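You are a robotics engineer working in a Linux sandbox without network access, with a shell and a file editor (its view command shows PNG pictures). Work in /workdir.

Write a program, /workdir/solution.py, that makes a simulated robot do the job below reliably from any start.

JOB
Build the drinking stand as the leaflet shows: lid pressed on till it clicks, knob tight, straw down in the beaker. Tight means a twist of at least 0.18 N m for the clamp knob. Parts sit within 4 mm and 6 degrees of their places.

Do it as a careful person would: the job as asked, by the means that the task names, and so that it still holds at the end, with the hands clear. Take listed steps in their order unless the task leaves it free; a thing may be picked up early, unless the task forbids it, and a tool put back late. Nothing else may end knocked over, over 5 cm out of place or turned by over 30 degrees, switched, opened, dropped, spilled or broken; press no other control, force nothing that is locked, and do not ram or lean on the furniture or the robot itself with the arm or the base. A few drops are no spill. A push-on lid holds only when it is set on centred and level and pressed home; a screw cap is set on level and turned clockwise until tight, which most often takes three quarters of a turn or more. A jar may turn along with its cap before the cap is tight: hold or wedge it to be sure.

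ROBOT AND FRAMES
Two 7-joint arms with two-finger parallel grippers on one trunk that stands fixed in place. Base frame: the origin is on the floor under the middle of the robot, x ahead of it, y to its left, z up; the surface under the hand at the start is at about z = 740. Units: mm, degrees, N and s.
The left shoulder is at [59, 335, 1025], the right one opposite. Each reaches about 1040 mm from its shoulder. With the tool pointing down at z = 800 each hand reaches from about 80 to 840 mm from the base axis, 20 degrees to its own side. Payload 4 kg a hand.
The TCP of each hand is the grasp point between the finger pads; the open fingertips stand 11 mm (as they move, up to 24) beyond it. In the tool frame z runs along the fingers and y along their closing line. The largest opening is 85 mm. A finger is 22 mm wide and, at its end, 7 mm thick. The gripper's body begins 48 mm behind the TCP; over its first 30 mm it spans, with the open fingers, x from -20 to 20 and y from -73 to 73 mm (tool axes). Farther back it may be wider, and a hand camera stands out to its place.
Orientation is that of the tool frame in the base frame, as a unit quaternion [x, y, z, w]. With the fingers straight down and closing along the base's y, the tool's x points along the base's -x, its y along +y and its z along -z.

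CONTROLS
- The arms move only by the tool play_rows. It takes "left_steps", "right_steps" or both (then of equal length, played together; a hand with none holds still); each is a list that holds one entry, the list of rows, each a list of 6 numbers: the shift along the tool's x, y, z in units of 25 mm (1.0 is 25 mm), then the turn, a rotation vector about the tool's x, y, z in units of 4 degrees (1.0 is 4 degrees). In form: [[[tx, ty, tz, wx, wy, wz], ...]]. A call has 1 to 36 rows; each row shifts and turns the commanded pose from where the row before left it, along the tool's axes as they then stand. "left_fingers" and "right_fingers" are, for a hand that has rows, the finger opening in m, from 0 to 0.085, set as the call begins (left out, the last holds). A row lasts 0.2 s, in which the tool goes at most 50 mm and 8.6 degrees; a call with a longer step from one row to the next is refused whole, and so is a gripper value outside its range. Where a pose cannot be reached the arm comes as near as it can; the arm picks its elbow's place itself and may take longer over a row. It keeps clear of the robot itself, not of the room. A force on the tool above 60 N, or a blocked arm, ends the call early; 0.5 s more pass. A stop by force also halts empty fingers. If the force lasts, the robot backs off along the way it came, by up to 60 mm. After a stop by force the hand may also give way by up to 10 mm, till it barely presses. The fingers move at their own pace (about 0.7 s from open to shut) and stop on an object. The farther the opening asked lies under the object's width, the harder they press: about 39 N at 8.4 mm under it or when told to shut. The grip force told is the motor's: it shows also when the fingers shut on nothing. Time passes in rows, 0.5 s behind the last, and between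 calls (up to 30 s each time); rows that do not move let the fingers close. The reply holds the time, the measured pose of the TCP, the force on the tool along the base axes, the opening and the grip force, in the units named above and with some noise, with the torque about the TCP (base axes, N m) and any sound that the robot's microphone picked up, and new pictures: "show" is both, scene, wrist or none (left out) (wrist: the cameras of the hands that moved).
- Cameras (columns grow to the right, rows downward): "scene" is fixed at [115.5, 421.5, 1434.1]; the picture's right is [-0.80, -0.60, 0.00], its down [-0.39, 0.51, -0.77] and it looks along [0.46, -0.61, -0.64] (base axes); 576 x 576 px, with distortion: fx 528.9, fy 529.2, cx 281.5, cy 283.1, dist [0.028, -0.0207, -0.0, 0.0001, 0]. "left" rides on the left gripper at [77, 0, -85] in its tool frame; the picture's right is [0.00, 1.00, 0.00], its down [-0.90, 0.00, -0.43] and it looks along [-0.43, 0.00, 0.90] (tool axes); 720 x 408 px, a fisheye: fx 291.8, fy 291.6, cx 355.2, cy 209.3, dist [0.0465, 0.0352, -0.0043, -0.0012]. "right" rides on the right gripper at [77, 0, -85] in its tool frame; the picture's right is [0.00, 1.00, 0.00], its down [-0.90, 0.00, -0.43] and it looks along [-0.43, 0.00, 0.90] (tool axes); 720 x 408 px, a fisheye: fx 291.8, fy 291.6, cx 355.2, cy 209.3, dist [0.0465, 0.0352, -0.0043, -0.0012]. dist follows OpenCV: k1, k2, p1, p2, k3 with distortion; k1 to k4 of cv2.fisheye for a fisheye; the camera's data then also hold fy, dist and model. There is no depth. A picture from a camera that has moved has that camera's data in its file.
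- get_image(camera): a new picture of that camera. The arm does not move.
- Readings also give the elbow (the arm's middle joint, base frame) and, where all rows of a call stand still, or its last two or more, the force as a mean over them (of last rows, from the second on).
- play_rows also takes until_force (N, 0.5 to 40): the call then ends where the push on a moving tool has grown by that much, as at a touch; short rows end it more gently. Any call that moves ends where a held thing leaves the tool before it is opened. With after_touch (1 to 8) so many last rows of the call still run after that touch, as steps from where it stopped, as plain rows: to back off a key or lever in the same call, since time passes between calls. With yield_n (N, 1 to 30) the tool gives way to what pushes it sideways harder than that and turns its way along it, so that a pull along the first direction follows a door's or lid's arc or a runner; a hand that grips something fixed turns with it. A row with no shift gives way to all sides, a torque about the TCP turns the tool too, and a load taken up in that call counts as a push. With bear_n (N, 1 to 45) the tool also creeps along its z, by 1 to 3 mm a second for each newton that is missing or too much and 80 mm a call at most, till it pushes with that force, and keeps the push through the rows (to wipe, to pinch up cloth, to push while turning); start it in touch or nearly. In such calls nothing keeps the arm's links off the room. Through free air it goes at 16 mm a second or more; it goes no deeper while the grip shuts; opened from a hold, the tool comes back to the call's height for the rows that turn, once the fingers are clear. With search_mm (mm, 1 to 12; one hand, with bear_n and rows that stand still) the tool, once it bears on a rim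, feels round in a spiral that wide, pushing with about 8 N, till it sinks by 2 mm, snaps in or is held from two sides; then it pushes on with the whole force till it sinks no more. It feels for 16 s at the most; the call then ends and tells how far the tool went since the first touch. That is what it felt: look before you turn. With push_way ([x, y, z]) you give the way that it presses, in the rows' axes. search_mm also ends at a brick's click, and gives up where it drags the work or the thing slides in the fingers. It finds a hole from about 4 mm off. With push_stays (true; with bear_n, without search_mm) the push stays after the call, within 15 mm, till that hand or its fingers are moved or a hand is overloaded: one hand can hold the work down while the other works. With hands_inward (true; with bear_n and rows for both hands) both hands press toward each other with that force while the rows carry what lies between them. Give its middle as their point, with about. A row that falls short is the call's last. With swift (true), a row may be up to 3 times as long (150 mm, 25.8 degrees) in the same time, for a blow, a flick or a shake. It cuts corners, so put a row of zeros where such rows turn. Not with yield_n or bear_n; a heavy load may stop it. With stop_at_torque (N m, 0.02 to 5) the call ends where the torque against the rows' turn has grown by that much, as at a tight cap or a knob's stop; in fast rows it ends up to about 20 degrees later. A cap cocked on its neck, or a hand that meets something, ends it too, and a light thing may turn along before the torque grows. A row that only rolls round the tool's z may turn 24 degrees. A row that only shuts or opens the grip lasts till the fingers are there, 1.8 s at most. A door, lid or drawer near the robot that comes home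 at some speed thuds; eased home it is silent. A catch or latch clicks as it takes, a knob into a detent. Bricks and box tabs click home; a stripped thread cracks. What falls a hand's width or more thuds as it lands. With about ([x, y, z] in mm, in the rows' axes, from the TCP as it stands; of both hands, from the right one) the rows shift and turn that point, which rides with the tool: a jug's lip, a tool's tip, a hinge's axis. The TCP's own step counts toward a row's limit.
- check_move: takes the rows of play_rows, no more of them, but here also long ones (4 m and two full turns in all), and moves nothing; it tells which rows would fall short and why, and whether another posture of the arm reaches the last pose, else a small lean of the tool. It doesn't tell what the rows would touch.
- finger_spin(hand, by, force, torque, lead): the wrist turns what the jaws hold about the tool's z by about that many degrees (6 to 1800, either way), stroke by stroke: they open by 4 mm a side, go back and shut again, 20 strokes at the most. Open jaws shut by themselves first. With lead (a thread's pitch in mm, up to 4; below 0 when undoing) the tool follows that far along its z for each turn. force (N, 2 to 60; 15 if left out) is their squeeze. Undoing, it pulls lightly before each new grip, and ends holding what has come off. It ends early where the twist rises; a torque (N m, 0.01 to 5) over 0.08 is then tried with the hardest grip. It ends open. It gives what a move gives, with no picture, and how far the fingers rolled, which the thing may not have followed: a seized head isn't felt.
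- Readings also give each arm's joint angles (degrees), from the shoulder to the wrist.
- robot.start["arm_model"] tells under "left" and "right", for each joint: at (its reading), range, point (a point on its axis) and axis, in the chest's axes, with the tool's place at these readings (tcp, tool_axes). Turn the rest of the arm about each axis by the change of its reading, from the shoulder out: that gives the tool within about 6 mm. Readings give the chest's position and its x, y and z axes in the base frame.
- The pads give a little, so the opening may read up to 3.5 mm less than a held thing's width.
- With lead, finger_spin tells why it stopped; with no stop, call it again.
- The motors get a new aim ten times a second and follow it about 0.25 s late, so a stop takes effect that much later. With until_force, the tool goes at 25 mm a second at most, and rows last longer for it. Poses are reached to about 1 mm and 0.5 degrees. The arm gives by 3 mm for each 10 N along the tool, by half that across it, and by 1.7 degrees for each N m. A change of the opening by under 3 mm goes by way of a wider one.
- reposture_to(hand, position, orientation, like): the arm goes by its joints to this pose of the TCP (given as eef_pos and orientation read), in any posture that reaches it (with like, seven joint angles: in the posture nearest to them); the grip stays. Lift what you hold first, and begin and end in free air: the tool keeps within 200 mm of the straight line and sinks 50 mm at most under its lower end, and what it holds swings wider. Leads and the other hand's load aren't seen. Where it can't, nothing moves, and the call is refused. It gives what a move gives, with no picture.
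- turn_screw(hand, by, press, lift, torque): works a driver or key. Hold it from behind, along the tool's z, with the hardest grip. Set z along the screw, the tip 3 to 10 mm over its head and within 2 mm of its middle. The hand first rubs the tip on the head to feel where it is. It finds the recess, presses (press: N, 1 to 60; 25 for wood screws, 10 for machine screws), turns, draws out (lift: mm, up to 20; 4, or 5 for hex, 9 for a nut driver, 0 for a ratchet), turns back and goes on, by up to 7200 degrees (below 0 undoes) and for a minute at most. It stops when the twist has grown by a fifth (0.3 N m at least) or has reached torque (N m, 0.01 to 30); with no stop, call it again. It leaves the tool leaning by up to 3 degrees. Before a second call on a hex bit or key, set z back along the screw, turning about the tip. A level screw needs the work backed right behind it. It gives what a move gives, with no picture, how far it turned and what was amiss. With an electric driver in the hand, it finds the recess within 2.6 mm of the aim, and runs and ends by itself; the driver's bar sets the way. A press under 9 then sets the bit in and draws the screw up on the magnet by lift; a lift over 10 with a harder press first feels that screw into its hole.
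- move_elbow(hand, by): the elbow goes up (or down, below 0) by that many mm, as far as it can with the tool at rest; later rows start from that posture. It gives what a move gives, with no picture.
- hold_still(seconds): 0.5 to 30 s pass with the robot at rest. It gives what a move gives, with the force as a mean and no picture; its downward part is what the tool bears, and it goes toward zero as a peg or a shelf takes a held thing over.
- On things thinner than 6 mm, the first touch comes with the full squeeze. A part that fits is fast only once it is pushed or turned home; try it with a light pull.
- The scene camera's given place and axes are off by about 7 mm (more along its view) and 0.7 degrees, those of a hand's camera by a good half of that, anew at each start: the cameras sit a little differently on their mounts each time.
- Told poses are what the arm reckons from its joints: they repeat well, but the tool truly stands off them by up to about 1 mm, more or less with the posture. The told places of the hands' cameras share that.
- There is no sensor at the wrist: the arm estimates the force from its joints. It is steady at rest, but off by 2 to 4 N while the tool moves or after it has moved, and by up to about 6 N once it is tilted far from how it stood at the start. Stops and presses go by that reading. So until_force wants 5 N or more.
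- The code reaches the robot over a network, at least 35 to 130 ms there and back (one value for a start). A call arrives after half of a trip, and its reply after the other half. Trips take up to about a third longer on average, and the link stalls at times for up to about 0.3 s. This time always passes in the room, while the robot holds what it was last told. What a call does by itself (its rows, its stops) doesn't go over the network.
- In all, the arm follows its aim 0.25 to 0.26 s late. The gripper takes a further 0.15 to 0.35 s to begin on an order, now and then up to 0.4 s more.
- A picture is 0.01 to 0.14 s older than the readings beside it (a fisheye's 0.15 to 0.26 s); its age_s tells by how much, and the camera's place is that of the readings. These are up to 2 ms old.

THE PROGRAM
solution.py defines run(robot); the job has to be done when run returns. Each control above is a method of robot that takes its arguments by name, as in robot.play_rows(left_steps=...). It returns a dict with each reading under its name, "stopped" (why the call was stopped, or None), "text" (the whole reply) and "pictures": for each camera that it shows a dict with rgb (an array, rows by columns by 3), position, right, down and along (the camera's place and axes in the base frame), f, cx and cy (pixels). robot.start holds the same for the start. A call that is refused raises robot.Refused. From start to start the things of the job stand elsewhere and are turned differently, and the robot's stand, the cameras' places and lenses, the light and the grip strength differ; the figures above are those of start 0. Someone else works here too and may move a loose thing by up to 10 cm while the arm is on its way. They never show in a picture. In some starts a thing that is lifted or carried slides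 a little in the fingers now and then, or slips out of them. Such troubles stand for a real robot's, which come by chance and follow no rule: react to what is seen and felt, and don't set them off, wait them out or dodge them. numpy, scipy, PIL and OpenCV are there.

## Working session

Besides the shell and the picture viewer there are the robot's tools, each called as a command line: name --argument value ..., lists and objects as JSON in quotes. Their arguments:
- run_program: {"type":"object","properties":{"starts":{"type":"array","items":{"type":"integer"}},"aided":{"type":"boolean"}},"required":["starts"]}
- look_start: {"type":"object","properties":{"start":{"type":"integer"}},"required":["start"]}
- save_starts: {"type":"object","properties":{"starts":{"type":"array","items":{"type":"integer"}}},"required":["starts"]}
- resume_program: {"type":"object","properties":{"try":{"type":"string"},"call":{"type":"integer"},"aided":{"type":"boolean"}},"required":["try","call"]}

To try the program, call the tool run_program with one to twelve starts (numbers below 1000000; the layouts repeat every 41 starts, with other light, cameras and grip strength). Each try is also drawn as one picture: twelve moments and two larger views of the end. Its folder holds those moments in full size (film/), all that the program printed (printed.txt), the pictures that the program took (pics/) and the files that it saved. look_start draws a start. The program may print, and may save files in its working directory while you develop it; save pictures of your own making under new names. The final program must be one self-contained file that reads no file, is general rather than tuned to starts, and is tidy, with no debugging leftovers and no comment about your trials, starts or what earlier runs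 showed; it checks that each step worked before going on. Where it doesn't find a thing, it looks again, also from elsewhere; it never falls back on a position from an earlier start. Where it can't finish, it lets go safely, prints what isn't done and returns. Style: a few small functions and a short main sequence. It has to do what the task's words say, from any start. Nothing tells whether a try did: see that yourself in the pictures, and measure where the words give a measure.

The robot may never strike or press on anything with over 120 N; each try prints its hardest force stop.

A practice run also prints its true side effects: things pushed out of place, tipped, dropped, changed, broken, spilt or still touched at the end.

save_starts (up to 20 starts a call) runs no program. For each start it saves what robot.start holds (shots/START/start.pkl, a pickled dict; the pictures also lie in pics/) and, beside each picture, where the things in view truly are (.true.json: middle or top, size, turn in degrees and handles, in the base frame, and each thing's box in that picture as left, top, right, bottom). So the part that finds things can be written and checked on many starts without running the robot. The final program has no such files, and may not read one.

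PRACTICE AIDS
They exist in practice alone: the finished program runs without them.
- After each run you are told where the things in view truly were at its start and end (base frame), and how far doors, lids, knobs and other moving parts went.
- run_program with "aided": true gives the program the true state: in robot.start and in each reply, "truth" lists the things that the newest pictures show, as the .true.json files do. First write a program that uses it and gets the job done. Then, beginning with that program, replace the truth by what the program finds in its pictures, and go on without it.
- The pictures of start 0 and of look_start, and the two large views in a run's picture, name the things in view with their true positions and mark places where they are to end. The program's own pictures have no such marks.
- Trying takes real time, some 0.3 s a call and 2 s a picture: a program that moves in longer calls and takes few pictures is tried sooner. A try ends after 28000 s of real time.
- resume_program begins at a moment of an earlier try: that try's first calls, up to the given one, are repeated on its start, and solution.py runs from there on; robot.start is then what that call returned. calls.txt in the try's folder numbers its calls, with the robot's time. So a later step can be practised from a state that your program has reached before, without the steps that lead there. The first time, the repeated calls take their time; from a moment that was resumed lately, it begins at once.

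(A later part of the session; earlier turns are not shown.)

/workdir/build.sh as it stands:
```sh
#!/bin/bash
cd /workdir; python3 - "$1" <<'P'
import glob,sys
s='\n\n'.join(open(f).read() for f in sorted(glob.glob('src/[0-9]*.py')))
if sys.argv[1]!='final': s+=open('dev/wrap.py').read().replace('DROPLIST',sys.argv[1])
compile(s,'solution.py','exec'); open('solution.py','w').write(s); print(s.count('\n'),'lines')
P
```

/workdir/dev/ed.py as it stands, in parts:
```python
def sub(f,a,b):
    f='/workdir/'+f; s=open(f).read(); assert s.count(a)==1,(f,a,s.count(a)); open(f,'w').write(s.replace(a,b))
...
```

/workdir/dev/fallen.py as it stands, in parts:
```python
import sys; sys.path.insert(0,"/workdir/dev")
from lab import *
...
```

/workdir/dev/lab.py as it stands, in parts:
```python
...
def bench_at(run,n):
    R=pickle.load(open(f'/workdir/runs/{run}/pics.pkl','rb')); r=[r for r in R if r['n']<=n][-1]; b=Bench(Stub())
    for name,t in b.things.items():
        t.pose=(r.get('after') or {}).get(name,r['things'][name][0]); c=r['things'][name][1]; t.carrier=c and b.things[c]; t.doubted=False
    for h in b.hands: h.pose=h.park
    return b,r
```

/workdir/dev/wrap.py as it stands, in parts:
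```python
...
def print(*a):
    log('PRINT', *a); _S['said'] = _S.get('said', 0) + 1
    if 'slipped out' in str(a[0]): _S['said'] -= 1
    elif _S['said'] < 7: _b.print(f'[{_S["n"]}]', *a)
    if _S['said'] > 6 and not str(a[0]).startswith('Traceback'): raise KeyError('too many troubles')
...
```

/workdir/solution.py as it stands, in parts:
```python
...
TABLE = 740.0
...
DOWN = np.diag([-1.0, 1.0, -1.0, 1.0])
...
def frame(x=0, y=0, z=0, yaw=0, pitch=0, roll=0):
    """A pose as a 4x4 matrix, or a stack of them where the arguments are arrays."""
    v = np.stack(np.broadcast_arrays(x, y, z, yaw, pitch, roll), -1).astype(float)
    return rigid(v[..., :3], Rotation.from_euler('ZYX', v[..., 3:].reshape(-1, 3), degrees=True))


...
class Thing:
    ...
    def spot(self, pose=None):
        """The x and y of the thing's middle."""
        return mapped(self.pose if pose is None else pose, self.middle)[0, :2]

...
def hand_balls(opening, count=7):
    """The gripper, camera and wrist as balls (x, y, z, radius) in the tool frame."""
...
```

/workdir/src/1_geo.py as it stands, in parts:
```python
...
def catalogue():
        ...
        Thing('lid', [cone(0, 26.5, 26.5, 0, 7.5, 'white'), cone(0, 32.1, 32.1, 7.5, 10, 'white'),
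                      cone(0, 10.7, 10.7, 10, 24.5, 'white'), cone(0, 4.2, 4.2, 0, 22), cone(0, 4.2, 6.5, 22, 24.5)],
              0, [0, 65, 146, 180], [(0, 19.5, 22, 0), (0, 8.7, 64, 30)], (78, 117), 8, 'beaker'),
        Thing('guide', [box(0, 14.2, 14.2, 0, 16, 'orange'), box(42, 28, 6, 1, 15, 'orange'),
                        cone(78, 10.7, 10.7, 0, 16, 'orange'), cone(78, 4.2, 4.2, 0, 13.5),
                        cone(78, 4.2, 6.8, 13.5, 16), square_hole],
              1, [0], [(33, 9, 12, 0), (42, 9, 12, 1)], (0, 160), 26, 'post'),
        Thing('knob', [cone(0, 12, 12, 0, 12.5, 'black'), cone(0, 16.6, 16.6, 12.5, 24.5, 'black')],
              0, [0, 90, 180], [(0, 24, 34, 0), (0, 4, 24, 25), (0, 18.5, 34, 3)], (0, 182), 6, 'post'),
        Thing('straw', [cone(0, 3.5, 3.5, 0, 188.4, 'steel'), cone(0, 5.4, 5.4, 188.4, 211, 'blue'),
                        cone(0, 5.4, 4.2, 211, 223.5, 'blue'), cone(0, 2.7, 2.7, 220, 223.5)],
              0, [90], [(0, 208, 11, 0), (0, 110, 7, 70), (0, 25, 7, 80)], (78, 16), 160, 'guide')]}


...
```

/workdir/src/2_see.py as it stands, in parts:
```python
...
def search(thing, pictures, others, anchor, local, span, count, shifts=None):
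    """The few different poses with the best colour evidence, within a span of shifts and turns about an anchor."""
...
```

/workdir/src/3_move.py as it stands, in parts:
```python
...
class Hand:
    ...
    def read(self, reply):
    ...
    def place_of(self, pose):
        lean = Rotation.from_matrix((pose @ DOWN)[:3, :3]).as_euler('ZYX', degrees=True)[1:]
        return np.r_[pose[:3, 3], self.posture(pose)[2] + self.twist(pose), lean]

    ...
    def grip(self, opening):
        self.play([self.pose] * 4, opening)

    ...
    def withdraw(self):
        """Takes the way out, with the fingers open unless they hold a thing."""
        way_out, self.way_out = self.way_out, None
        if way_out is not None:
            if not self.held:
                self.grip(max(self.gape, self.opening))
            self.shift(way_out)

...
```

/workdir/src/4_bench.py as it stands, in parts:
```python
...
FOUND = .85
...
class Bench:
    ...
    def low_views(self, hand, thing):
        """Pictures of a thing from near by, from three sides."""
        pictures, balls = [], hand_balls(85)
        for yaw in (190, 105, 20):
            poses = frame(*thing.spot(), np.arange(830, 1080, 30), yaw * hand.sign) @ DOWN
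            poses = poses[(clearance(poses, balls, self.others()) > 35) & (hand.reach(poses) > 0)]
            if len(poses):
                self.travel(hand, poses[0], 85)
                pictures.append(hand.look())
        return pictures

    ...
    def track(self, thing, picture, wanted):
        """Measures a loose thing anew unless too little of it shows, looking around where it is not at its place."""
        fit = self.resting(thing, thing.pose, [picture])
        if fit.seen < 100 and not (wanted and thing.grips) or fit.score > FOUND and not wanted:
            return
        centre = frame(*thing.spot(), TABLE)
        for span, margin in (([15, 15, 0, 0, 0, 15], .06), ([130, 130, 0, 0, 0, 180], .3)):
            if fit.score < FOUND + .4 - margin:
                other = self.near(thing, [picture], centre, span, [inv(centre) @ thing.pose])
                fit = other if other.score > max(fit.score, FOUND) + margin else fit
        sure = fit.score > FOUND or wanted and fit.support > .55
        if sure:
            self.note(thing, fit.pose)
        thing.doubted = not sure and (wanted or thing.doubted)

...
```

```bash
cd /workdir && ./build.sh "post lid knob straw" && rm -rf dev/src_029 && cp -r src dev/src_029
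```

```text
1305 lines
```

run_program --starts '[93,94,95,96,97,98]' --aided true

```text
start 93: the program ran to its end; ended at 1521 s after 773 calls; force stops 0; side effects: none; picture: runs/029_start93/film.png
truly, at the start (base frame, mm): square post middle [518.0, -259.0, 831.0], turned -56.0 degrees; beaker ring middle [344.0, -163.0, 748.0], turned -127.0 degrees; spacer tube middle [543.0, 73.0, 790.0], turned -85.0 degrees; slim beaker middle [355.0, 61.0, 796.0], turned 85.0 degrees; straw guide middle [432.0, -529.0, 748.0], turned 47.0 degrees; steel straw middle [555.0, -316.0, 857.0], turned -56.0 degrees; beaker lid middle [362.0, 199.0, 752.0], turned -173.0 degrees; clamp knob middle [623.0, -399.0, 752.0], turned -166.0 degrees; parts block middle [535.0, -284.0, 755.0], turned -56.0 degrees; leaflet middle [764.0, -49.0, 873.0], turned -99.0 degrees; stand base middle [510.0, -90.0, 759.0], turned -90.0 degrees
truly, at the end (base frame, mm): square post middle [510.0, -40.0, 839.0], turned 1.0 degrees; beaker ring middle [510.0, -89.0, 792.0], turned -89.0 degrees; spacer tube middle [510.0, -40.0, 850.0], turned -89.0 degrees; slim beaker middle [509.0, -119.0, 808.0], turned 56.0 degrees; straw guide middle [510.0, -77.0, 907.0], turned -89.0 degrees; steel straw middle [555.0, -316.0, 857.0], turned -56.0 degrees; beaker lid middle [509.0, -119.0, 870.0], turned 91.0 degrees; clamp knob middle [723.0, -287.0, 756.0], turned -65.0 degrees; parts block middle [535.0, -284.0, 755.0], turned -56.0 degrees
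[219] Trouble: the ring is not where it was.
[575] Trouble: the knob is not where it was.
[627] Trouble: the knob is not where it was.
[658] Trouble: no way to bring the knob to the stand.
[684] Trouble: no way to bring the knob to the stand.
[715] Trouble: the knob is not where it was.
KeyError('too many troubles')
!post (836, 0) po-0.1 ri-0.4 sp0.6 be-0.6 !lid (759, 12) li1.3 gu-0.8 !knob (756, 70) | cpu 664

start 94: the program ran to its end; ended at 1269 s after 643 calls; force stops 0; side effects: none; picture: runs/029_start94/film.png
truly, at the start (base frame, mm): square post middle [705.0, -246.0, 831.0], turned -96.0 degrees; beaker ring middle [538.0, 190.0, 748.0], turned 87.0 degrees; spacer tube middle [746.0, 180.0, 790.0], turned -104.0 degrees; slim beaker middle [635.0, 321.0, 796.0], turned -1.0 degrees; straw guide middle [463.0, -15.0, 748.0], turned -145.0 degrees; steel straw middle [696.0, -314.0, 857.0], turned -96.0 degrees; beaker lid middle [399.0, 186.0, 752.0], turned -75.0 degrees; clamp knob middle [423.0, -378.0, 752.0], turned -113.0 degrees; parts block middle [702.0, -276.0, 755.0], turned -96.0 degrees; stand base middle [610.0, 10.0, 759.0], turned -90.0 degrees
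truly, at the end (base frame, mm): square post middle [610.0, 60.0, 839.0], turned -91.0 degrees; beaker ring middle [610.0, 11.0, 792.0], turned -90.0 degrees; spacer tube middle [610.0, 60.0, 850.0], turned -180.0 degrees; slim beaker middle [610.0, -18.0, 808.0], turned -32.0 degrees; straw guide middle [609.0, 23.0, 908.0], turned -91.0 degrees; steel straw middle [609.0, -17.0, 868.0], turned 170.0 degrees; beaker lid middle [610.0, -18.0, 870.0], turned -85.0 degrees; clamp knob middle [610.0, 60.0, 928.0], turned -89.0 degrees
!post (827, 1) po0.4 ri-0.3 ri-0.5 sp0.2 be-0.1 !lid (871, 0) li-1.2 gu0.3 !knob (752, 0) kn-1.4 kn0.4 !straw (745, 89) st-4.5 | cpu 211

start 95: the program ran to its end; ended at 1468 s after 717 calls; force stops 0; side effects: none; picture: runs/029_start95/film.png
truly, at the start (base frame, mm): square post middle [731.0, -228.0, 831.0], turned -95.0 degrees; beaker ring middle [578.0, 315.0, 748.0], turned -35.0 degrees; spacer tube middle [596.0, 57.0, 790.0], turned -52.0 degrees; slim beaker middle [429.0, 145.0, 796.0], turned 117.0 degrees; straw guide middle [460.0, -522.0, 748.0], turned -9.0 degrees; steel straw middle [724.0, -295.0, 857.0], turned -95.0 degrees; beaker lid middle [593.0, 161.0, 752.0], turned -159.0 degrees; clamp knob middle [557.0, -539.0, 752.0], turned -131.0 degrees; parts block middle [728.0, -257.0, 755.0], turned -95.0 degrees; stand base middle [610.0, -90.0, 759.0], turned -90.0 degrees
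truly, at the end (base frame, mm): square post middle [610.0, -40.0, 839.0], turned 0.0 degrees; beaker ring middle [611.0, -89.0, 792.0], turned -88.0 degrees; spacer tube middle [610.0, -40.0, 850.0], turned 1.0 degrees; slim beaker middle [610.0, -117.0, 808.0], turned 109.0 degrees; straw guide middle [610.0, -77.0, 908.0], turned -90.0 degrees; steel straw middle [611.0, -117.0, 868.0], turned -86.0 degrees; beaker lid middle [610.0, -117.0, 870.0], turned 28.0 degrees; clamp knob middle [610.0, -40.0, 928.0], turned -150.0 degrees
[525] Trouble: the fingers missed the knob.
!post (758, 98) po0.5 ri0.0 ri0.2 sp-0.5 be-0.5 !lid (759, 12) li1.1 gu0.1 !knob (759, 102) kn-0.6 kn0.8 kn-0.5 !straw (868, 0) | cpu 245

start 96: the program ran to its end; ended at 1341 s after 691 calls; force stops 0; side effects: none; picture: runs/029_start96/film.png
truly, at the start (base frame, mm): square post middle [665.0, -393.0, 831.0], turned -55.0 degrees; beaker ring middle [429.0, 138.0, 748.0], turned -168.0 degrees; spacer tube middle [562.0, 57.0, 790.0], turned -75.0 degrees; slim beaker middle [547.0, 293.0, 796.0], turned 72.0 degrees; straw guide middle [558.0, -333.0, 748.0], turned 115.0 degrees; steel straw middle [704.0, -450.0, 857.0], turned -55.0 degrees; beaker lid middle [704.0, 43.0, 752.0], turned 39.0 degrees; clamp knob middle [362.0, -288.0, 752.0], turned -4.0 degrees; parts block middle [683.0, -418.0, 755.0], turned -55.0 degrees; stand base middle [560.0, -140.0, 759.0], turned -90.0 degrees; leaflet middle [877.0, -112.0, 873.0], turned -92.0 degrees
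truly, at the end (base frame, mm): square post middle [560.0, -90.0, 839.0], turned -89.0 degrees; beaker ring middle [561.0, -139.0, 792.0], turned -89.0 degrees; spacer tube middle [560.0, -90.0, 850.0], turned 0.0 degrees; slim beaker middle [560.0, -169.0, 808.0], turned 41.0 degrees; straw guide middle [561.0, -127.0, 908.0], turned -90.0 degrees; steel straw middle [560.0, -168.0, 869.0], turned 20.0 degrees; beaker lid middle [560.0, -169.0, 870.0], turned 46.0 degrees; clamp knob middle [560.0, -90.0, 928.0], turned 58.0 degrees; tomato pizza slice middle [470.0, 720.0, 763.0], turned -87.0 degrees
[372] Trouble: the knob is not where it was.
[614] Trouble: the fingers missed the straw.
!post (751, 93) po22.4 po-1.0 ri0.4 sp0.2 be-0.0 !lid (752, 0) li2.3 gu0.4 !knob (756, 70) kn-0.8 kn0.4 !straw (745, 89) st2.0 | cpu 194

start 97: the program ran to its end; ended at 1285 s after 637 calls; force stops 0; side effects: none; picture: runs/029_start97/film.png
truly, at the start (base frame, mm): square post middle [478.0, -220.0, 831.0], turned -87.0 degrees; beaker ring middle [468.0, 239.0, 748.0], turned -60.0 degrees; spacer tube middle [642.0, 178.0, 790.0], turned -120.0 degrees; slim beaker middle [689.0, 92.0, 796.0], turned 70.0 degrees; straw guide middle [354.0, 153.0, 748.0], turned 85.0 degrees; steel straw middle [481.0, -288.0, 857.0], turned -87.0 degrees; beaker lid middle [579.0, 421.0, 752.0], turned 7.0 degrees; clamp knob middle [513.0, -414.0, 752.0], turned 148.0 degrees; stand base middle [560.0, 10.0, 759.0], turned -90.0 degrees; parts block middle [479.0, -250.0, 755.0], turned -87.0 degrees; leaflet middle [852.0, 194.0, 873.0], turned -89.0 degrees
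truly, at the end (base frame, mm): square post middle [560.0, 60.0, 839.0], turned 90.0 degrees; beaker ring middle [561.0, 11.0, 792.0], turned -89.0 degrees; spacer tube middle [560.0, 60.0, 850.0], turned 180.0 degrees; slim beaker middle [561.0, -19.0, 808.0], turned 39.0 degrees; straw guide middle [560.0, 23.0, 908.0], turned -90.0 degrees; steel straw middle [561.0, -19.0, 868.0], turned -70.0 degrees; beaker lid middle [561.0, -19.0, 870.0], turned -8.0 degrees; clamp knob middle [560.0, 60.0, 928.0], turned 140.0 degrees; parts block middle [479.0, -250.0, 755.0], turned -87.0 degrees
!post (753, 93) po-1.3 ri-1.0 sp-0.8 be-0.8 !lid (752, 0) li1.2 gu-0.7 !knob (757, 90) kn-0.6 kn-1.1 !straw (745, 89) st1.4 | cpu 178

start 98: the program ran to its end; ended at 2076 s after 1047 calls; force stops 0; side effects: none; picture: runs/029_start98/film.png
truly, at the start (base frame, mm): square post middle [706.0, -451.0, 831.0], turned -106.0 degrees; beaker ring middle [481.0, -18.0, 748.0], turned -85.0 degrees; spacer tube middle [700.0, 34.0, 790.0], turned -69.0 degrees; slim beaker middle [762.0, -49.0, 796.0], turned -143.0 degrees; straw guide middle [540.0, -471.0, 748.0], turned -126.0 degrees; steel straw middle [686.0, -516.0, 857.0], turned -106.0 degrees; beaker lid middle [675.0, 177.0, 752.0], turned -19.0 degrees; clamp knob middle [576.0, -570.0, 752.0], turned -37.0 degrees; parts block middle [698.0, -480.0, 755.0], turned -106.0 degrees; stand base middle [610.0, -190.0, 759.0], turned -90.0 degrees
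truly, at the end (base frame, mm): square post middle [610.0, -140.0, 839.0], turned -180.0 degrees; beaker ring middle [610.0, -189.0, 792.0], turned -90.0 degrees; spacer tube middle [610.0, -140.0, 850.0], turned 0.0 degrees; slim beaker middle [608.0, -219.0, 808.0], turned -157.0 degrees; straw guide middle [610.0, -177.0, 908.0], turned -90.0 degrees; steel straw middle [609.0, -218.0, 869.0], turned 129.0 degrees; beaker lid middle [608.0, -219.0, 870.0], turned -25.0 degrees; clamp knob middle [610.0, -140.0, 928.0], turned 150.0 degrees
[334] Trouble: the spacer does not go in.
[599] Trouble: no way to bring the knob to the stand.
[638] Trouble: the fingers missed the knob.
[678] Trouble: the knob is not where it was.
[737] Trouble: the knob is not in its place.
!post (826, 0) po-0.3 ri0.0 sp114.0 sp114.0 sp38.8 sp43.9 sp43.9 sp43.9 sp43.6 sp37.9 sp35.7 sp37.5 sp39.0 sp44.1 sp44.0 sp0.8 sp114.3 sp114.1 sp114.1 sp114.4 sp-0.6 be-0.2 !lid (752, 0) li5.4 gu-0.1 !knob (757, 90) kn-0.9 kn0.3 kn0.2 !straw (751, 86) st-0.5 st0.1 | cpu 413
```

```bash
cd /workdir; dev/L 029_start98 168 400 "reposture| at |find|see base" 130 | grep -vE "TOUCH" | head -60
```

```text
[168] see ring held 1.00/0.49 1.00/0.50 1.03/0.53 1.03/0.53 0.73/0.23 n214 ERR [ 0.1 -0.4 -0.1] yaw -0.1 slid 0.1
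[168] see post 1.22/0.70 n43 ERR [ 0.1 -1.2 0.2] yaw 0.2 
[170] lower ring 0.0
[174] seated ring True 1.39/0.68 n301 ERR [-0.1 0.2 2. ] yaw 0.2 tilt3 rel [ 0.6 0.5 0. -0. 0. 0.3]
[178] PLAN spacer right cost 9 onto post take [ 697.5 32.1 829.8 -159.8 20. 0. ] put [ 606.8 -140.8 889.8 -179.8 20. 0. ]
[182] see spacer 1.32/0.70 n243 ERR [ 0.2 -1.4 -0. ] yaw -0.7 
[186] see spacer 1.38/0.80 n191 ERR [ 0.9 -1.3 -0. ] yaw -0.9 
[191] play_rows right [ 606.2 -141.6 1047.6] op 0.0 F [-2.7, 0.0, 0.3] ['heard: thud']
[191] PRINT Trouble: the spacer slipped out.
[241] PLAN spacer left cost 33 onto post take [563. -32.3 767.8 248.2 -40.2 -0.9] put [ 609.7 -125. 894.7 90.1 50. 0. ]
[245] see spacer 1.38/0.73 n177 ERR [-0.7 -0.8 -0.4] yaw -0.7 tilt90 
[249] see spacer 1.21/0.67 n217 ERR [-0.8 -0.9 -0.4] yaw -0.4 tilt90 
[256] see spacer held 1.13/0.66 1.13/0.66 1.17/0.68 1.17/0.68 1.16/0.68 n182 ERR [ 0.1 -0.4 -1.1] yaw 0.1 slid 0.3
[256] see post 0.11/0.18 n89 ERR [-17.6 -1. 0.2] yaw 0.2 
[260] see spacer held 1.18/0.68 1.18/0.67 1.18/0.67 1.18/0.68 1.19/0.69 n182 ERR [-0.4 -0.3 -1.4] yaw 0.6 slid 0.2
[260] see post 0.32/0.40 n74 ERR [-16.4 -0.4 0.2] yaw -0.2 
[262] lower spacer 114.0
[265] see spacer held 1.19/0.67 1.19/0.68 1.21/0.69 1.21/0.69 1.20/0.69 n182 ERR [-0.1 -0.7 -0.9] yaw 0.0 tilt1 slid 0.1
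[265] see post 0.29/0.39 n70 ERR [-16.7 -0.2 0.2] yaw -0.5 
[267] lower spacer 114.0
[270] see spacer held 1.14/0.64 1.14/0.64 1.15/0.65 1.16/0.66 1.15/0.65 n181 ERR [-0.1 -0.7 -1.5] yaw 0.5 slid 0.1
[270] see post 0.30/0.36 n64 ERR [-21.9 0.5 0.2] yaw 0.2 
[273] lower spacer 38.8
[276] see spacer held 1.20/0.68 1.20/0.68 1.23/0.70 1.23/0.70 1.21/0.69 n181 ERR [-0.5 -1.1 -1. ] yaw 1.0 tilt1 slid 0.3
[276] see post 0.30/0.33 n75 ERR [-21.9 -0.5 0.2] yaw 0.2 
[279] lower spacer 43.9
[282] see spacer held 1.16/0.64 1.15/0.63 1.18/0.65 1.18/0.66 1.17/0.65 n181 ERR [-0.4 -0.3 -0.7] yaw 0.2 tilt1 slid 0.1
[282] see post 0.29/0.34 n80 ERR [-21.9 -0.5 0.2] yaw 0.2 
[285] lower spacer 43.9
[288] see spacer held 1.16/0.63 1.16/0.63 1.16/0.65 1.16/0.64 1.16/0.65 n181 ERR [-0.1 -0.7 -0.8] yaw 0.7 tilt1 slid 0.2
[288] see post 0.25/0.31 n74 ERR [-21.9 -0.5 0.2] yaw 0.2 
[291] lower spacer 43.9
[294] see spacer held 1.13/0.63 1.14/0.63 1.18/0.66 1.17/0.67 1.16/0.66 n181 ERR [ 0.4 -0.4 -1. ] yaw -0.2 tilt1 slid 0.3
[294] see post 0.24/0.32 n76 ERR [-21.9 -0.5 0.2] yaw 0.2 
[297] lower spacer 43.6
[300] see spacer held 1.14/0.65 1.14/0.64 1.16/0.66 1.16/0.66 1.14/0.64 n181 ERR [ 0.1 -0.7 -1.5] yaw 0.7 slid 0.3
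[300] see post 0.09/0.16 n59 ERR [-21.3 0.3 0.2] yaw -0.5 
[303] lower spacer 37.9
[306] see spacer held 1.14/0.62 1.14/0.62 1.19/0.66 1.17/0.64 1.17/0.64 n181 ERR [-0.1 -0.1 -0.5] yaw 0.4 slid 0.1
[306] see post 0.17/0.26 n72 ERR [-21.9 0.6 0.2] yaw -0.3 
[309] lower spacer 35.7
[312] see spacer held 1.15/0.64 1.14/0.64 1.15/0.65 1.14/0.64 1.14/0.64 n181 ERR [-0. -0.5 -0.6] yaw 0.9 tilt1 slid 0.1
[312] see post 0.23/0.28 n52 ERR [-21.9 0.6 0.2] yaw -0.3 
[315] lower spacer 37.5
[318] see spacer held 1.20/0.67 1.20/0.67 1.19/0.67 1.18/0.67 1.18/0.67 n181 ERR [ 0. -0.8 -1.1] yaw 0.8 slid 0.2
[318] see post 0.30/0.36 n65 ERR [-22.7 0.7 0.2] yaw 0.1 
[321] lower spacer 39.0
[324] see spacer held 1.18/0.67 1.18/0.67 1.20/0.67 1.20/0.67 1.18/0.67 n181 ERR [ 0. -0.4 -1.3] yaw 0.1 slid 0.2
[324] see post 0.25/0.33 n90 ERR [-23.1 0.6 0.2] yaw -0.4 
[327] lower spacer 44.1
[330] see spacer held 1.14/0.64 1.14/0.64 1.17/0.66 1.16/0.66 1.16/0.66 n181 ERR [ 0.1 -0.6 -1. ] yaw 0.6 tilt1 slid 0.1
[330] see post 0.07/0.12 n76 ERR [-21. 0.9 0.2] yaw -0.7 
[333] lower spacer 44.0
[334] PRINT Trouble: the spacer does not go in.
[338] see spacer held 0.86/0.39 0.84/0.38 1.34/0.74 1.06/0.53 1.04/0.50 n181 ERR [ 0.2 0.1 -0.1] yaw -0.4 tilt86 slid 6.1
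[338] MOVED base 23 0.62/0.28 0.94/0.44 0.93/0.43 0.92/0.42 0.93/0.43 n276 ERR [-1.1 2.6 -0. ] yaw -0.1
[341] see spacer held 0.82/0.38 1.20/0.70 1.20/0.70 1.21/0.71 0.91/0.45 n181 ERR [-0.4 1.1 -0. ] yaw -0.5 tilt90 slid 0.1
[343] lower spacer 0.8
[350] PLAN spacer left cost 34 onto post take [558.2 -42.7 767.9 248.2 -40.2 -0.9] put [ 610. -120.6 883.7 89.9 50. 0. ]
[354] see spacer 1.41/0.76 n173 ERR [-0.4 -1. -0.4] yaw -0.7 tilt90 
```

```bash
cd /workdir && dev/L 029_start93 500 780 "reposture| at " 150 | grep -E "knob|leaflet" | head -50
```

```text
[519] PLAN knob right cost 1 onto post take [ 622.8 -398.9 772.5 -163.5 -0. 0. ] put [ 509.7 -39.8 954.5 -119.6 0. -0. ]
[523] see knob 1.36/0.65 n66 ERR [ 0.1 -0.1 0.2] 
[527] see knob 1.30/0.60 n75 ERR [ 0.3 -0.1 0.2] 
[532] FORCED DROP knob [ 622. -390.7 870.6]
[534] LANDED knob ([723.0, -287.0, 756.0], 70)
[534] PRINT Trouble: the knob slipped out.
[565] find leaflet None [743.3 -46.6 870.5] [-0.9 0.1 0.5] 1.07/0.42 n629
[565] find knob None [ 719.1 -282.1 737.3] [ 0.1 -0.1 1. ] 0.11/0.13 0.92/0.39 0.97/0.39 1.00/0.49 0.98/0.36 n154
[565] find knob None [ 719.8 -289.4 737.1] [0.1 0.2 1. ] 0.11/0.13 1.05/0.45 0.94/0.36 1.05/0.40 0.95/0.46 n154
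[567] PLAN knob right cost 21 onto None take [ 721.7 -288.3 768. -280.6 -27.1 3.5] put [ 367.7 -119.8 770.5 -105.2 -40. 0. ]
[571] see knob 0.88/0.42 0.71/0.21 0.80/0.31 0.79/0.29 0.81/0.31 n86 ERR [-2.7 -2.1 -7. ] tilt70 
[575] see knob 0.71/0.31 0.71/0.26 0.74/0.28 0.92/0.29 1.00/0.41 n88 ERR [-2.7 -2.1 -7. ] tilt70 
[575] PRINT Trouble: the knob is not where it was.
[607] find leaflet None [742.4 -45.2 870.5] [-0.9 0.1 0.5] 1.13/0.47 n541
[607] find knob None [ 698.9 -628.1 756.6] [ 0.6 0.8 -0. ] 0.10/0.15 0.95/0.43 0.53/0.20 0.66/0.22 0.58/0.18 n240
[615] find knob None [ 722.7 -282.8 764.5] [ 0. -0. -1.] 0.10/0.15 0.23/0.16 0.50/0.16 0.69/0.23 0.68/0.26 n240
[619] PLAN knob right cost 267 onto None take [ 721.9 -297.9 764. -272.9 -40. -0. ] put [ 478.7 235.7 771.7 -117.5 50. 0. ]
[623] see knob 0.94/0.36 0.93/0.35 0.91/0.32 0.90/0.34 0.92/0.35 n112 ERR [-1.7 6.8 -3.7] tilt70 
[627] see knob 0.66/0.29 0.68/0.32 0.66/0.32 0.67/0.29 0.69/0.31 n110 ERR [-1.7 6.8 -3.7] tilt70 
[627] PRINT Trouble: the knob is not where it was.
[657] find leaflet None [741.7 -45.6 870.5] [-0.9 0.1 0.5] 1.01/0.44 0.92/0.35 0.93/0.37 n598
[657] find knob None [ 720.8 -284.6 764.5] [ 0. 0. -1.] 0.17/0.17 0.91/0.33 0.63/0.19 0.58/0.15 0.47/0.09 n176
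[657] find knob None [ 733.3 -291.1 741. ] [-0.6 0.3 0.7] 0.17/0.17 0.95/0.36 0.63/0.18 0.50/0.20 0.58/0.16 n176
[658] PRINT Trouble: no way to bring the knob to the stand.
[683] find leaflet None [743.2 -46.1 870.5] [-0.9 0.1 0.5] 1.13/0.45 n562
[683] find knob None [ 732.9 -291.4 740.8] [-0.6 0.3 0.7] 0.19/0.19 1.04/0.51 0.66/0.20 0.66/0.17 0.62/0.15 n118
[683] find knob None [ 732.8 -291.2 740.1] [-0.6 0.3 0.8] 0.19/0.19 1.04/0.51 0.67/0.21 0.72/0.24 0.62/0.14 n118
[684] PRINT Trouble: no way to bring the knob to the stand.
[709] find leaflet None [743.5 -44.2 870.5] [-0.9 0.1 0.5] 0.95/0.36 0.95/0.36 0.62/0.18 0.96/0.36 n648
[709] find knob None [ 738.7 -718. 756.6] [0.7 0.7 0. ] 0.16/0.19 1.18/0.56 0.66/0.29 0.88/0.41 0.70/0.25 n40
[709] find knob None [ 746.1 -725.7 756.6] [0.7 0.7 0. ] 0.16/0.19 1.09/0.57 0.74/0.32 0.69/0.25 0.69/0.25 n40
[711] PLAN knob right cost 256 onto None take [ 758.2 -707.9 773.1 -134.9 9.6 17.3] put [ 491.7 97. 773.9 -120.8 10. 0. ]
[715] see knob 0.06/0.06 0.16/0.16 0.14/0.14 0.09/0.09 0.16/0.16 n89 ERR [ 32.2 -430.5 0.6] tilt70 
[715] PRINT Trouble: the knob is not where it was.
[743] find leaflet None [742.9 -46.3 870.5] [-0.9 0.1 0.5] 0.98/0.41 0.98/0.42 0.70/0.20 0.98/0.41 n666
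[743] find knob DOUBT None [ 746.1 -725.7 756.6] [0.7 0.7 0. ] 0.24/0.25 0.17/0.12 0.59/0.24 0.69/0.25 0.70/0.23 n189
[743] find knob DOUBT None [ 746.1 -725.7 756.6] [0.7 0.7 0. ] 0.24/0.25 0.17/0.12 0.68/0.24 0.61/0.25 0.64/0.21 n189
[769] find leaflet None [743.3 -38. 870.5] [-0.9 0.1 0.5] 1.00/0.37 1.05/0.41 1.04/0.41 n602
[769] find knob DOUBT None [ 746.1 -725.7 756.6] [0.7 0.7 0. ] 0.20/0.22 0.04/0.08 0.73/0.26 0.59/0.19 0.59/0.19 n121
[769] find knob DOUBT None [ 746.1 -725.7 756.6] [0.7 0.7 0. ] 0.20/0.22 0.04/0.08 0.72/0.25 0.58/0.18 0.66/0.18 n121
[770] PRINT Trouble: the knob is not to be seen.
```

```bash
cd /workdir && dev/L 029_start98 186 262 "reposture| at " 150 | grep -E "base|spacer|post" | head -30; dev/L 029_start98 262 420 "reposture| at " 150 | grep -E "base|post" | tail -22;  python3 dev/show.py 029_start98 245,249,256,260
```

```text
[186] see spacer 1.38/0.80 n191 ERR [ 0.9 -1.3 -0. ] yaw -0.9 
[191] PRINT Trouble: the spacer slipped out.
[222] find base None [ 609.9 -140.9 740. ] [0. 0. 1.] 1.15/0.75 n1765
[222] find spacer None [ 526.7 -119.1 750.4] [0.4 0.9 0. ] 0.31/0.26 1.44/0.82 0.80/0.68 0.75/0.69 0.84/0.75 n759
[234] find spacer None [ 526.6 -119.9 751.8] [ 0.4 0.9 -0. ] 0.24/0.18 1.41/0.70 1.00/0.49 0.96/0.45 0.83/0.39 n1045
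[241] PLAN spacer left cost 33 onto post take [563. -32.3 767.8 248.2 -40.2 -0.9] put [ 609.7 -125. 894.7 90.1 50. 0. ]
[245] see spacer 1.38/0.73 n177 ERR [-0.7 -0.8 -0.4] yaw -0.7 tilt90 
[249] see spacer 1.21/0.67 n217 ERR [-0.8 -0.9 -0.4] yaw -0.4 tilt90 
[256] see spacer held 1.13/0.66 1.13/0.66 1.17/0.68 1.17/0.68 1.16/0.68 n182 ERR [ 0.1 -0.4 -1.1] yaw 0.1 slid 0.3
[256] see post 0.11/0.18 n89 ERR [-17.6 -1. 0.2] yaw 0.2 
[256] see base 0.79/0.71 0.63/0.18 0.62/0.24 0.94/0.50 0.52/0.23 n129 ERR [-17.5 -0.7 -0. ] yaw -0.1 
[260] see spacer held 1.18/0.68 1.18/0.67 1.18/0.67 1.18/0.68 1.19/0.69 n182 ERR [-0.4 -0.3 -1.4] yaw 0.6 slid 0.2
[260] see post 0.32/0.40 n74 ERR [-16.4 -0.4 0.2] yaw -0.2 
[260] see base 0.75/0.58 0.71/0.19 0.62/0.19 0.59/0.19 0.55/0.21 n131 ERR [-17.3 -0.8 -0. ] yaw -0.5 
[262] lower spacer 114.0
[330] see post 0.07/0.12 n76 ERR [-21. 0.9 0.2] yaw -0.7 
[330] see base 0.67/0.56 0.64/0.18 0.73/0.24 0.72/0.23 0.55/0.14 n116 ERR [-22.6 -0.6 -0. ] yaw -0.7 
[338] MOVED base 23 0.62/0.28 0.94/0.44 0.93/0.43 0.92/0.42 0.93/0.43 n276 ERR [-1.1 2.6 -0. ] yaw -0.1
[350] PLAN spacer left cost 34 onto post take [558.2 -42.7 767.9 248.2 -40.2 -0.9] put [ 610. -120.6 883.7 89.9 50. 0. ]
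[365] see post 0.32/0.21 n79 ERR [-0. 3.1 0.2] yaw -0.1 
[365] see base 0.74/0.61 n80 ERR [-1.1 2.6 -0. ] yaw -0.1 
[368] see post 0.33/0.27 n74 ERR [-0. 3.1 0.2] yaw -0.1 
[368] see base 0.86/0.68 n83 ERR [-1.1 2.6 -0. ] yaw -0.1 
[373] see post 0.25/0.26 n62 ERR [-0. 4.1 0.2] yaw -0.1 
[373] see base 0.75/0.59 n85 ERR [-1.1 2.6 -0. ] yaw -0.1 
[378] see post 0.49/0.54 n32 ERR [1.7 0.4 0.2] yaw -0.6 
[378] see base 0.97/0.74 0.70/0.23 0.66/0.18 0.71/0.25 n101 ERR [ 0.5 -1.1 -0. ] yaw -0.3 
[381] see post 0.91/0.70 n63 ERR [1.1 0.5 0.2] yaw -0.5 
[381] see base 0.70/0.58 n90 ERR [ 0.5 -1.1 -0. ] yaw -0.3 
[386] see post 0.97/0.75 n74 ERR [1. 0.6 0.2] yaw -0.7 
[386] see base 0.82/0.67 n79 ERR [ 0.5 -1.1 -0. ] yaw -0.3 
[391] see post 0.92/0.65 n77 ERR [ 0.6 -0.5 0.2] yaw -0.8 
[391] see base 0.79/0.69 n78 ERR [ 0.5 -1.1 -0. ] yaw -0.3 
[397] see base 1.16/0.75 0.64/0.22 0.80/0.36 n222 ERR [ 0.2 -1. -0. ] yaw 0.1 
[401] PLAN beaker right cost 9 onto base take [ 760.1 -51.4 835.7 -138. 40. -0. ] put [ 607.6 -220.3 847.6 -149.9 40. -0. ]
[416] see base 0.89/0.71 n31 ERR [ 0.2 -1. -0. ] yaw 0.1 
[419] see base 1.10/0.79 n43 ERR [ 0.2 -1. -0. ] yaw 0.1 
```

View /tmp/m.png

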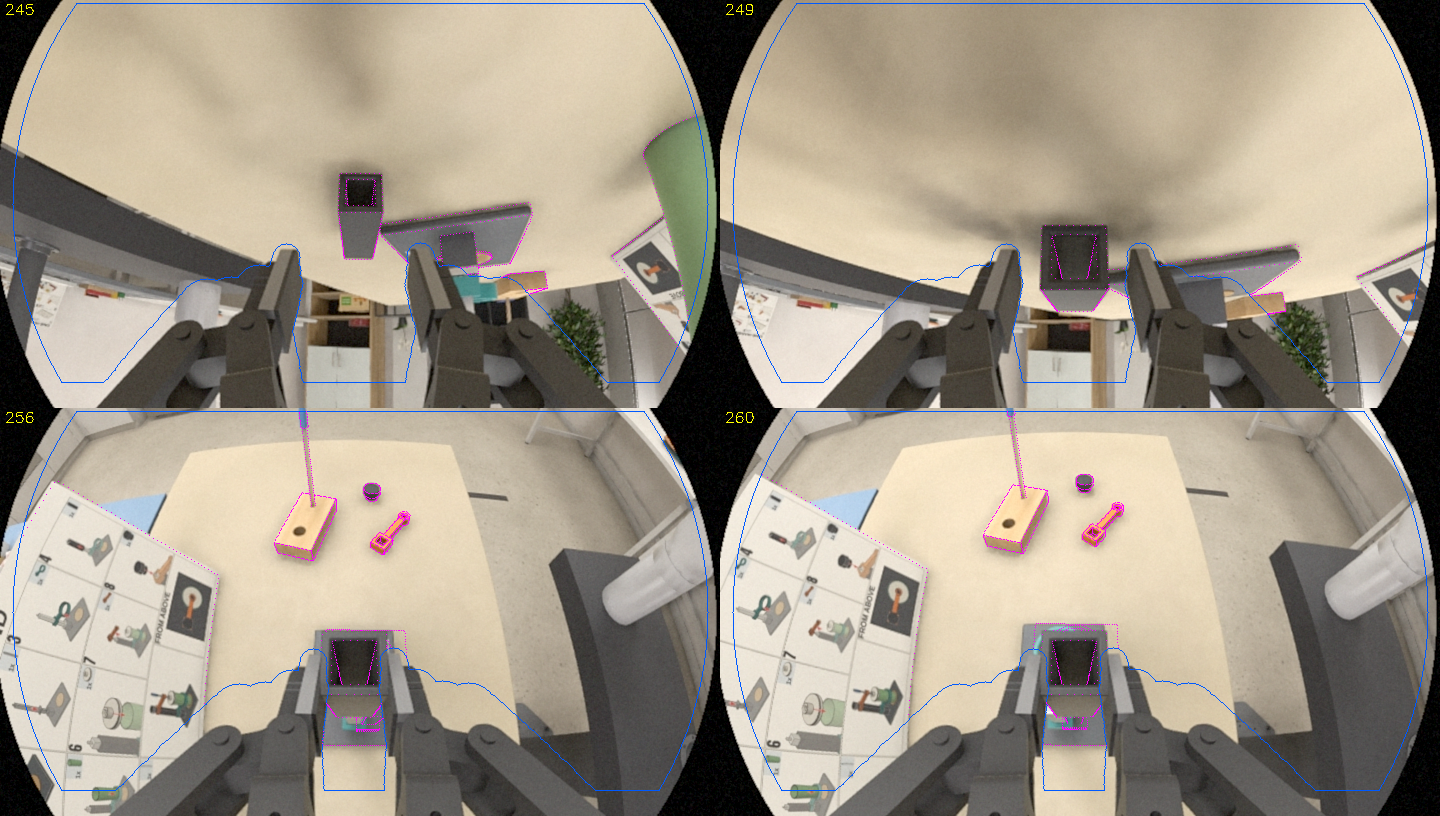

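```bash
cd /workdir && python3 - <<'P'
import sys; sys.path.insert(0,'/workdir/dev')
from ed import *
sub('src/4_bench.py','''                fit = other if other.score > max(fit.score, FOUND) + margin else fit
''','''                if other.score > max(fit.score, FOUND) + margin and other.support > fit.support:
                    fit = other
''')
sub('src/1_geo.py',"0, [0, 90, 180], [(0, 24","0, [0, 90, 70, 180], [(0, 24")
P
python3 dev/fallen.py 4 029_start93 029_start96 029_start95 029_start98 | grep knob
cat > /tmp/t.py <<'P'
import re,glob,numpy as np,sys
for f in sorted(glob.glob(sys.argv[1])):
    for l in open(f):
        m=re.search(r'(see|MOVED) (\w+) (held)?.*ERR \[(.*?)\](?: yaw (\S+))?',l)
        if m and not m[3]:
            e=np.array([float(v) for v in m[4].split()])
            if np.hypot(*e[:2])>3.5 and 'start98' not in f: print(f[5:16],' '.join(l.split())[:150])
P
python3 /tmp/t.py 'runs/02[679]_*/log.txt'
```

```text
029_start93 knob [723.0, -287.0, 756.0] 70  | BAD 5mm 0d m1.09 s0.43 7s
029_start96 knob [335.0, -163.0, 756.0] 70  | ok  1mm 70d m1.53 s0.77 7s
029_start95 knob [538.0, -97.0, 759.0] 102  | ok  2mm 103d m1.27 s0.66 10s
029_start98 knob [870.0, -452.0, 757.0] 90  | BAD 7mm 90d m1.25 s0.63 | BAD 6mm 70d m1.23 s0.66 10s
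026_start56 [96] see ring 0.02/0.04 0.15/0.05 0.17/0.04 0.90/0.24 1.03/0.38 n300 ERR [29.5 51. -0. ] yaw -8.2
026_start57 [185] see beaker 0.00/0.00 n0 ERR [ 3.4 2.1 -0. ]
026_start57 [188] see beaker 0.00/0.00 n0 ERR [ 3. 2.5 -0. ]
027_start89 [259] see beaker 0.00/0.00 n0 ERR [ 3.5 0.8 -0. ]
029_start93 [219] see ring 0.10/0.08 0.20/0.09 0.19/0.09 0.84/0.25 0.56/0.28 n222 ERR [10. 73.5 -0. ] yaw 4.6
029_start93 [623] see knob 0.94/0.36 0.93/0.35 0.91/0.32 0.90/0.34 0.92/0.35 n112 ERR [-1.7 6.8 -3.7] tilt70
029_start93 [627] see knob 0.66/0.29 0.68/0.32 0.66/0.32 0.67/0.29 0.69/0.31 n110 ERR [-1.7 6.8 -3.7] tilt70
029_start93 [715] see knob 0.06/0.06 0.16/0.16 0.14/0.14 0.09/0.09 0.16/0.16 n89 ERR [ 32.2 -430.5 0.6] tilt70
029_start95 [451] see knob 1.01/0.43 0.89/0.31 1.01/0.44 0.73/0.28 0.78/0.27 n88 ERR [-11.3 1.6 -3. ] tilt102
029_start95 [455] see knob 0.94/0.39 0.94/0.40 0.94/0.39 0.67/0.26 0.69/0.21 n86 ERR [-11.8 1.4 -3. ] tilt102
029_start95 [471] see knob 1.09/0.45 0.90/0.25 0.99/0.35 n88 ERR [-4.2 10.8 -0.4] tilt90
029_start95 [575] see knob 1.37/0.71 n89 ERR [-2.4 -3.3 -0.3] tilt90
029_start95 [579] see knob 1.30/0.66 n90 ERR [-2.3 -3.2 -0.3] tilt90
029_start96 [372] see knob 0.00/0.00 0.05/0.05 0.06/0.04 0.02/0.01 0.04/0.01 n77 ERR [-27. 74.7 0.2]
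```

```bash
cd /workdir && python3 - <<'P'
import sys; sys.path.insert(0,'/workdir/dev')
from ed import *
sub('src/4_bench.py','''        pictures, balls = [], hand_balls(85)
        for yaw in (190, 105, 20):
            poses = frame(*thing.spot(), np.arange(830, 1080, 30), yaw * hand.sign) @ DOWN
''','''        pictures, balls = [], hand_balls(85)
        shifts = sorted(product((0, -50, -100), (0, -60, 60), range(0, 250, 30)), key=lambda s: np.abs(s) @ [3, 3, 1])
        for yaw in (190, 105, 20):
            poses = frame(*(np.r_[thing.spot(), TABLE + 90] + shifts).T, yaw * hand.sign) @ DOWN
''')
sub('src/3_move.py',"self.grip(max(self.gape, self.opening))","self.grip(np.clip(self.opening, self.gape, 85))")
P
cat > /tmp/t.py <<'P'
import sys; sys.path.insert(0,'/workdir/dev')
from lab import *
for run,n,name in (('029_start93',560,'knob'),('025_start49',870,'straw'),('027_start89',60,'beaker')):
    b,r=bench_at(run,n); t=b.things[name]
    if name=='knob': t.pose=frame(723,-287,740)
    b.travel=lambda hand,pose,o: print(name,t.spot(),hand.place_of(pose)); h=b.hands[int(t.spot()[1]<0)]; h.look=lambda: None
    t0=time.time(); b.low_views(h,t); print(time.time()-t0)
P
python3 /tmp/t.py; awk 'length>120{print FILENAME":"FNR": "length}' src/*.py; ./build.sh final; grep -n "#" solution.py; python3 - <<'P'
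import ast,re
s=open('/workdir/solution.py').read(); t=ast.parse(s)
names=[n.name for n in ast.walk(t) if isinstance(n,(ast.FunctionDef,ast.ClassDef))]+[x.id for n in t.body if isinstance(n,ast.Assign) for g in n.targets for x in ast.walk(g) if isinstance(x,ast.Name)]
print([n for n in names if len(re.findall(r'\b'+n+r'\b',s))<2])
print(sorted(((n.end_lineno-n.lineno+1,n.name) for n in ast.walk(t) if isinstance(n,ast.FunctionDef)),reverse=True)[:8])
P
```

```text
knob [ 723.02 -287.  ] [ 673.02 -287.    950.   -190.      0.      0.  ]
knob [ 723.02 -287.  ] [ 723.02 -347.    980.   -105.      0.      0.  ]
knob [ 723.02 -287.  ] [ 673.02 -287.    950.    -20.      0.      0.  ]
0.024672985076904297
straw [ 669.03 -111.66] [ 669.03 -111.66  920.   -190.      0.      0.  ]
straw [ 669.03 -111.66] [ 669.03 -111.66  950.   -105.      0.      0.  ]
straw [ 669.03 -111.66] [ 669.03 -111.66  890.    -20.      0.      0.  ]
0.030154705047607422
beaker [500.42 206.92] [500.42 206.92 920.   190.     0.     0.  ]
beaker [500.42 206.92] [500.42 206.92 920.   105.     0.     0.  ]
beaker [500.42 206.92] [500.42 206.92 920.    20.     0.     0.  ]
0.01770949363708496
1216 lines
20:# Ranges of log(red / green), log(yellow / blue) and log brightness, each relative to the table top.
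21:# Steel mirrors the table or, as a glint, the ceiling.
35:# ---------------------------------------------------------------- poses and shapes
71:# A box (half sizes a, b) or a cone (radii a, b) on the x axis; one without a colour is a hole.
260:# ---------------------------------------------------------------- seeing
511:# ---------------------------------------------------------------- moving
715:# ---------------------------------------------------------------- knowing where things are
923:# ---------------------------------------------------------------- choosing grasps
1022:# ---------------------------------------------------------------- building
[]
[(30, 'catalogue'), (22, 'search'), (21, 'pick'), (20, 'travel'), (20, 'align'), (18, 'line_up'), (18, '__init__'), (16, 'go_home')]
```

```bash
cd /workdir && rm -rf dev/src_030 && cp -r src dev/src_030 && cp solution.py dev/solution_030.py && md5sum solution.py
```

```text
620ef08c1203d858ae417d278b408681  solution.py
```

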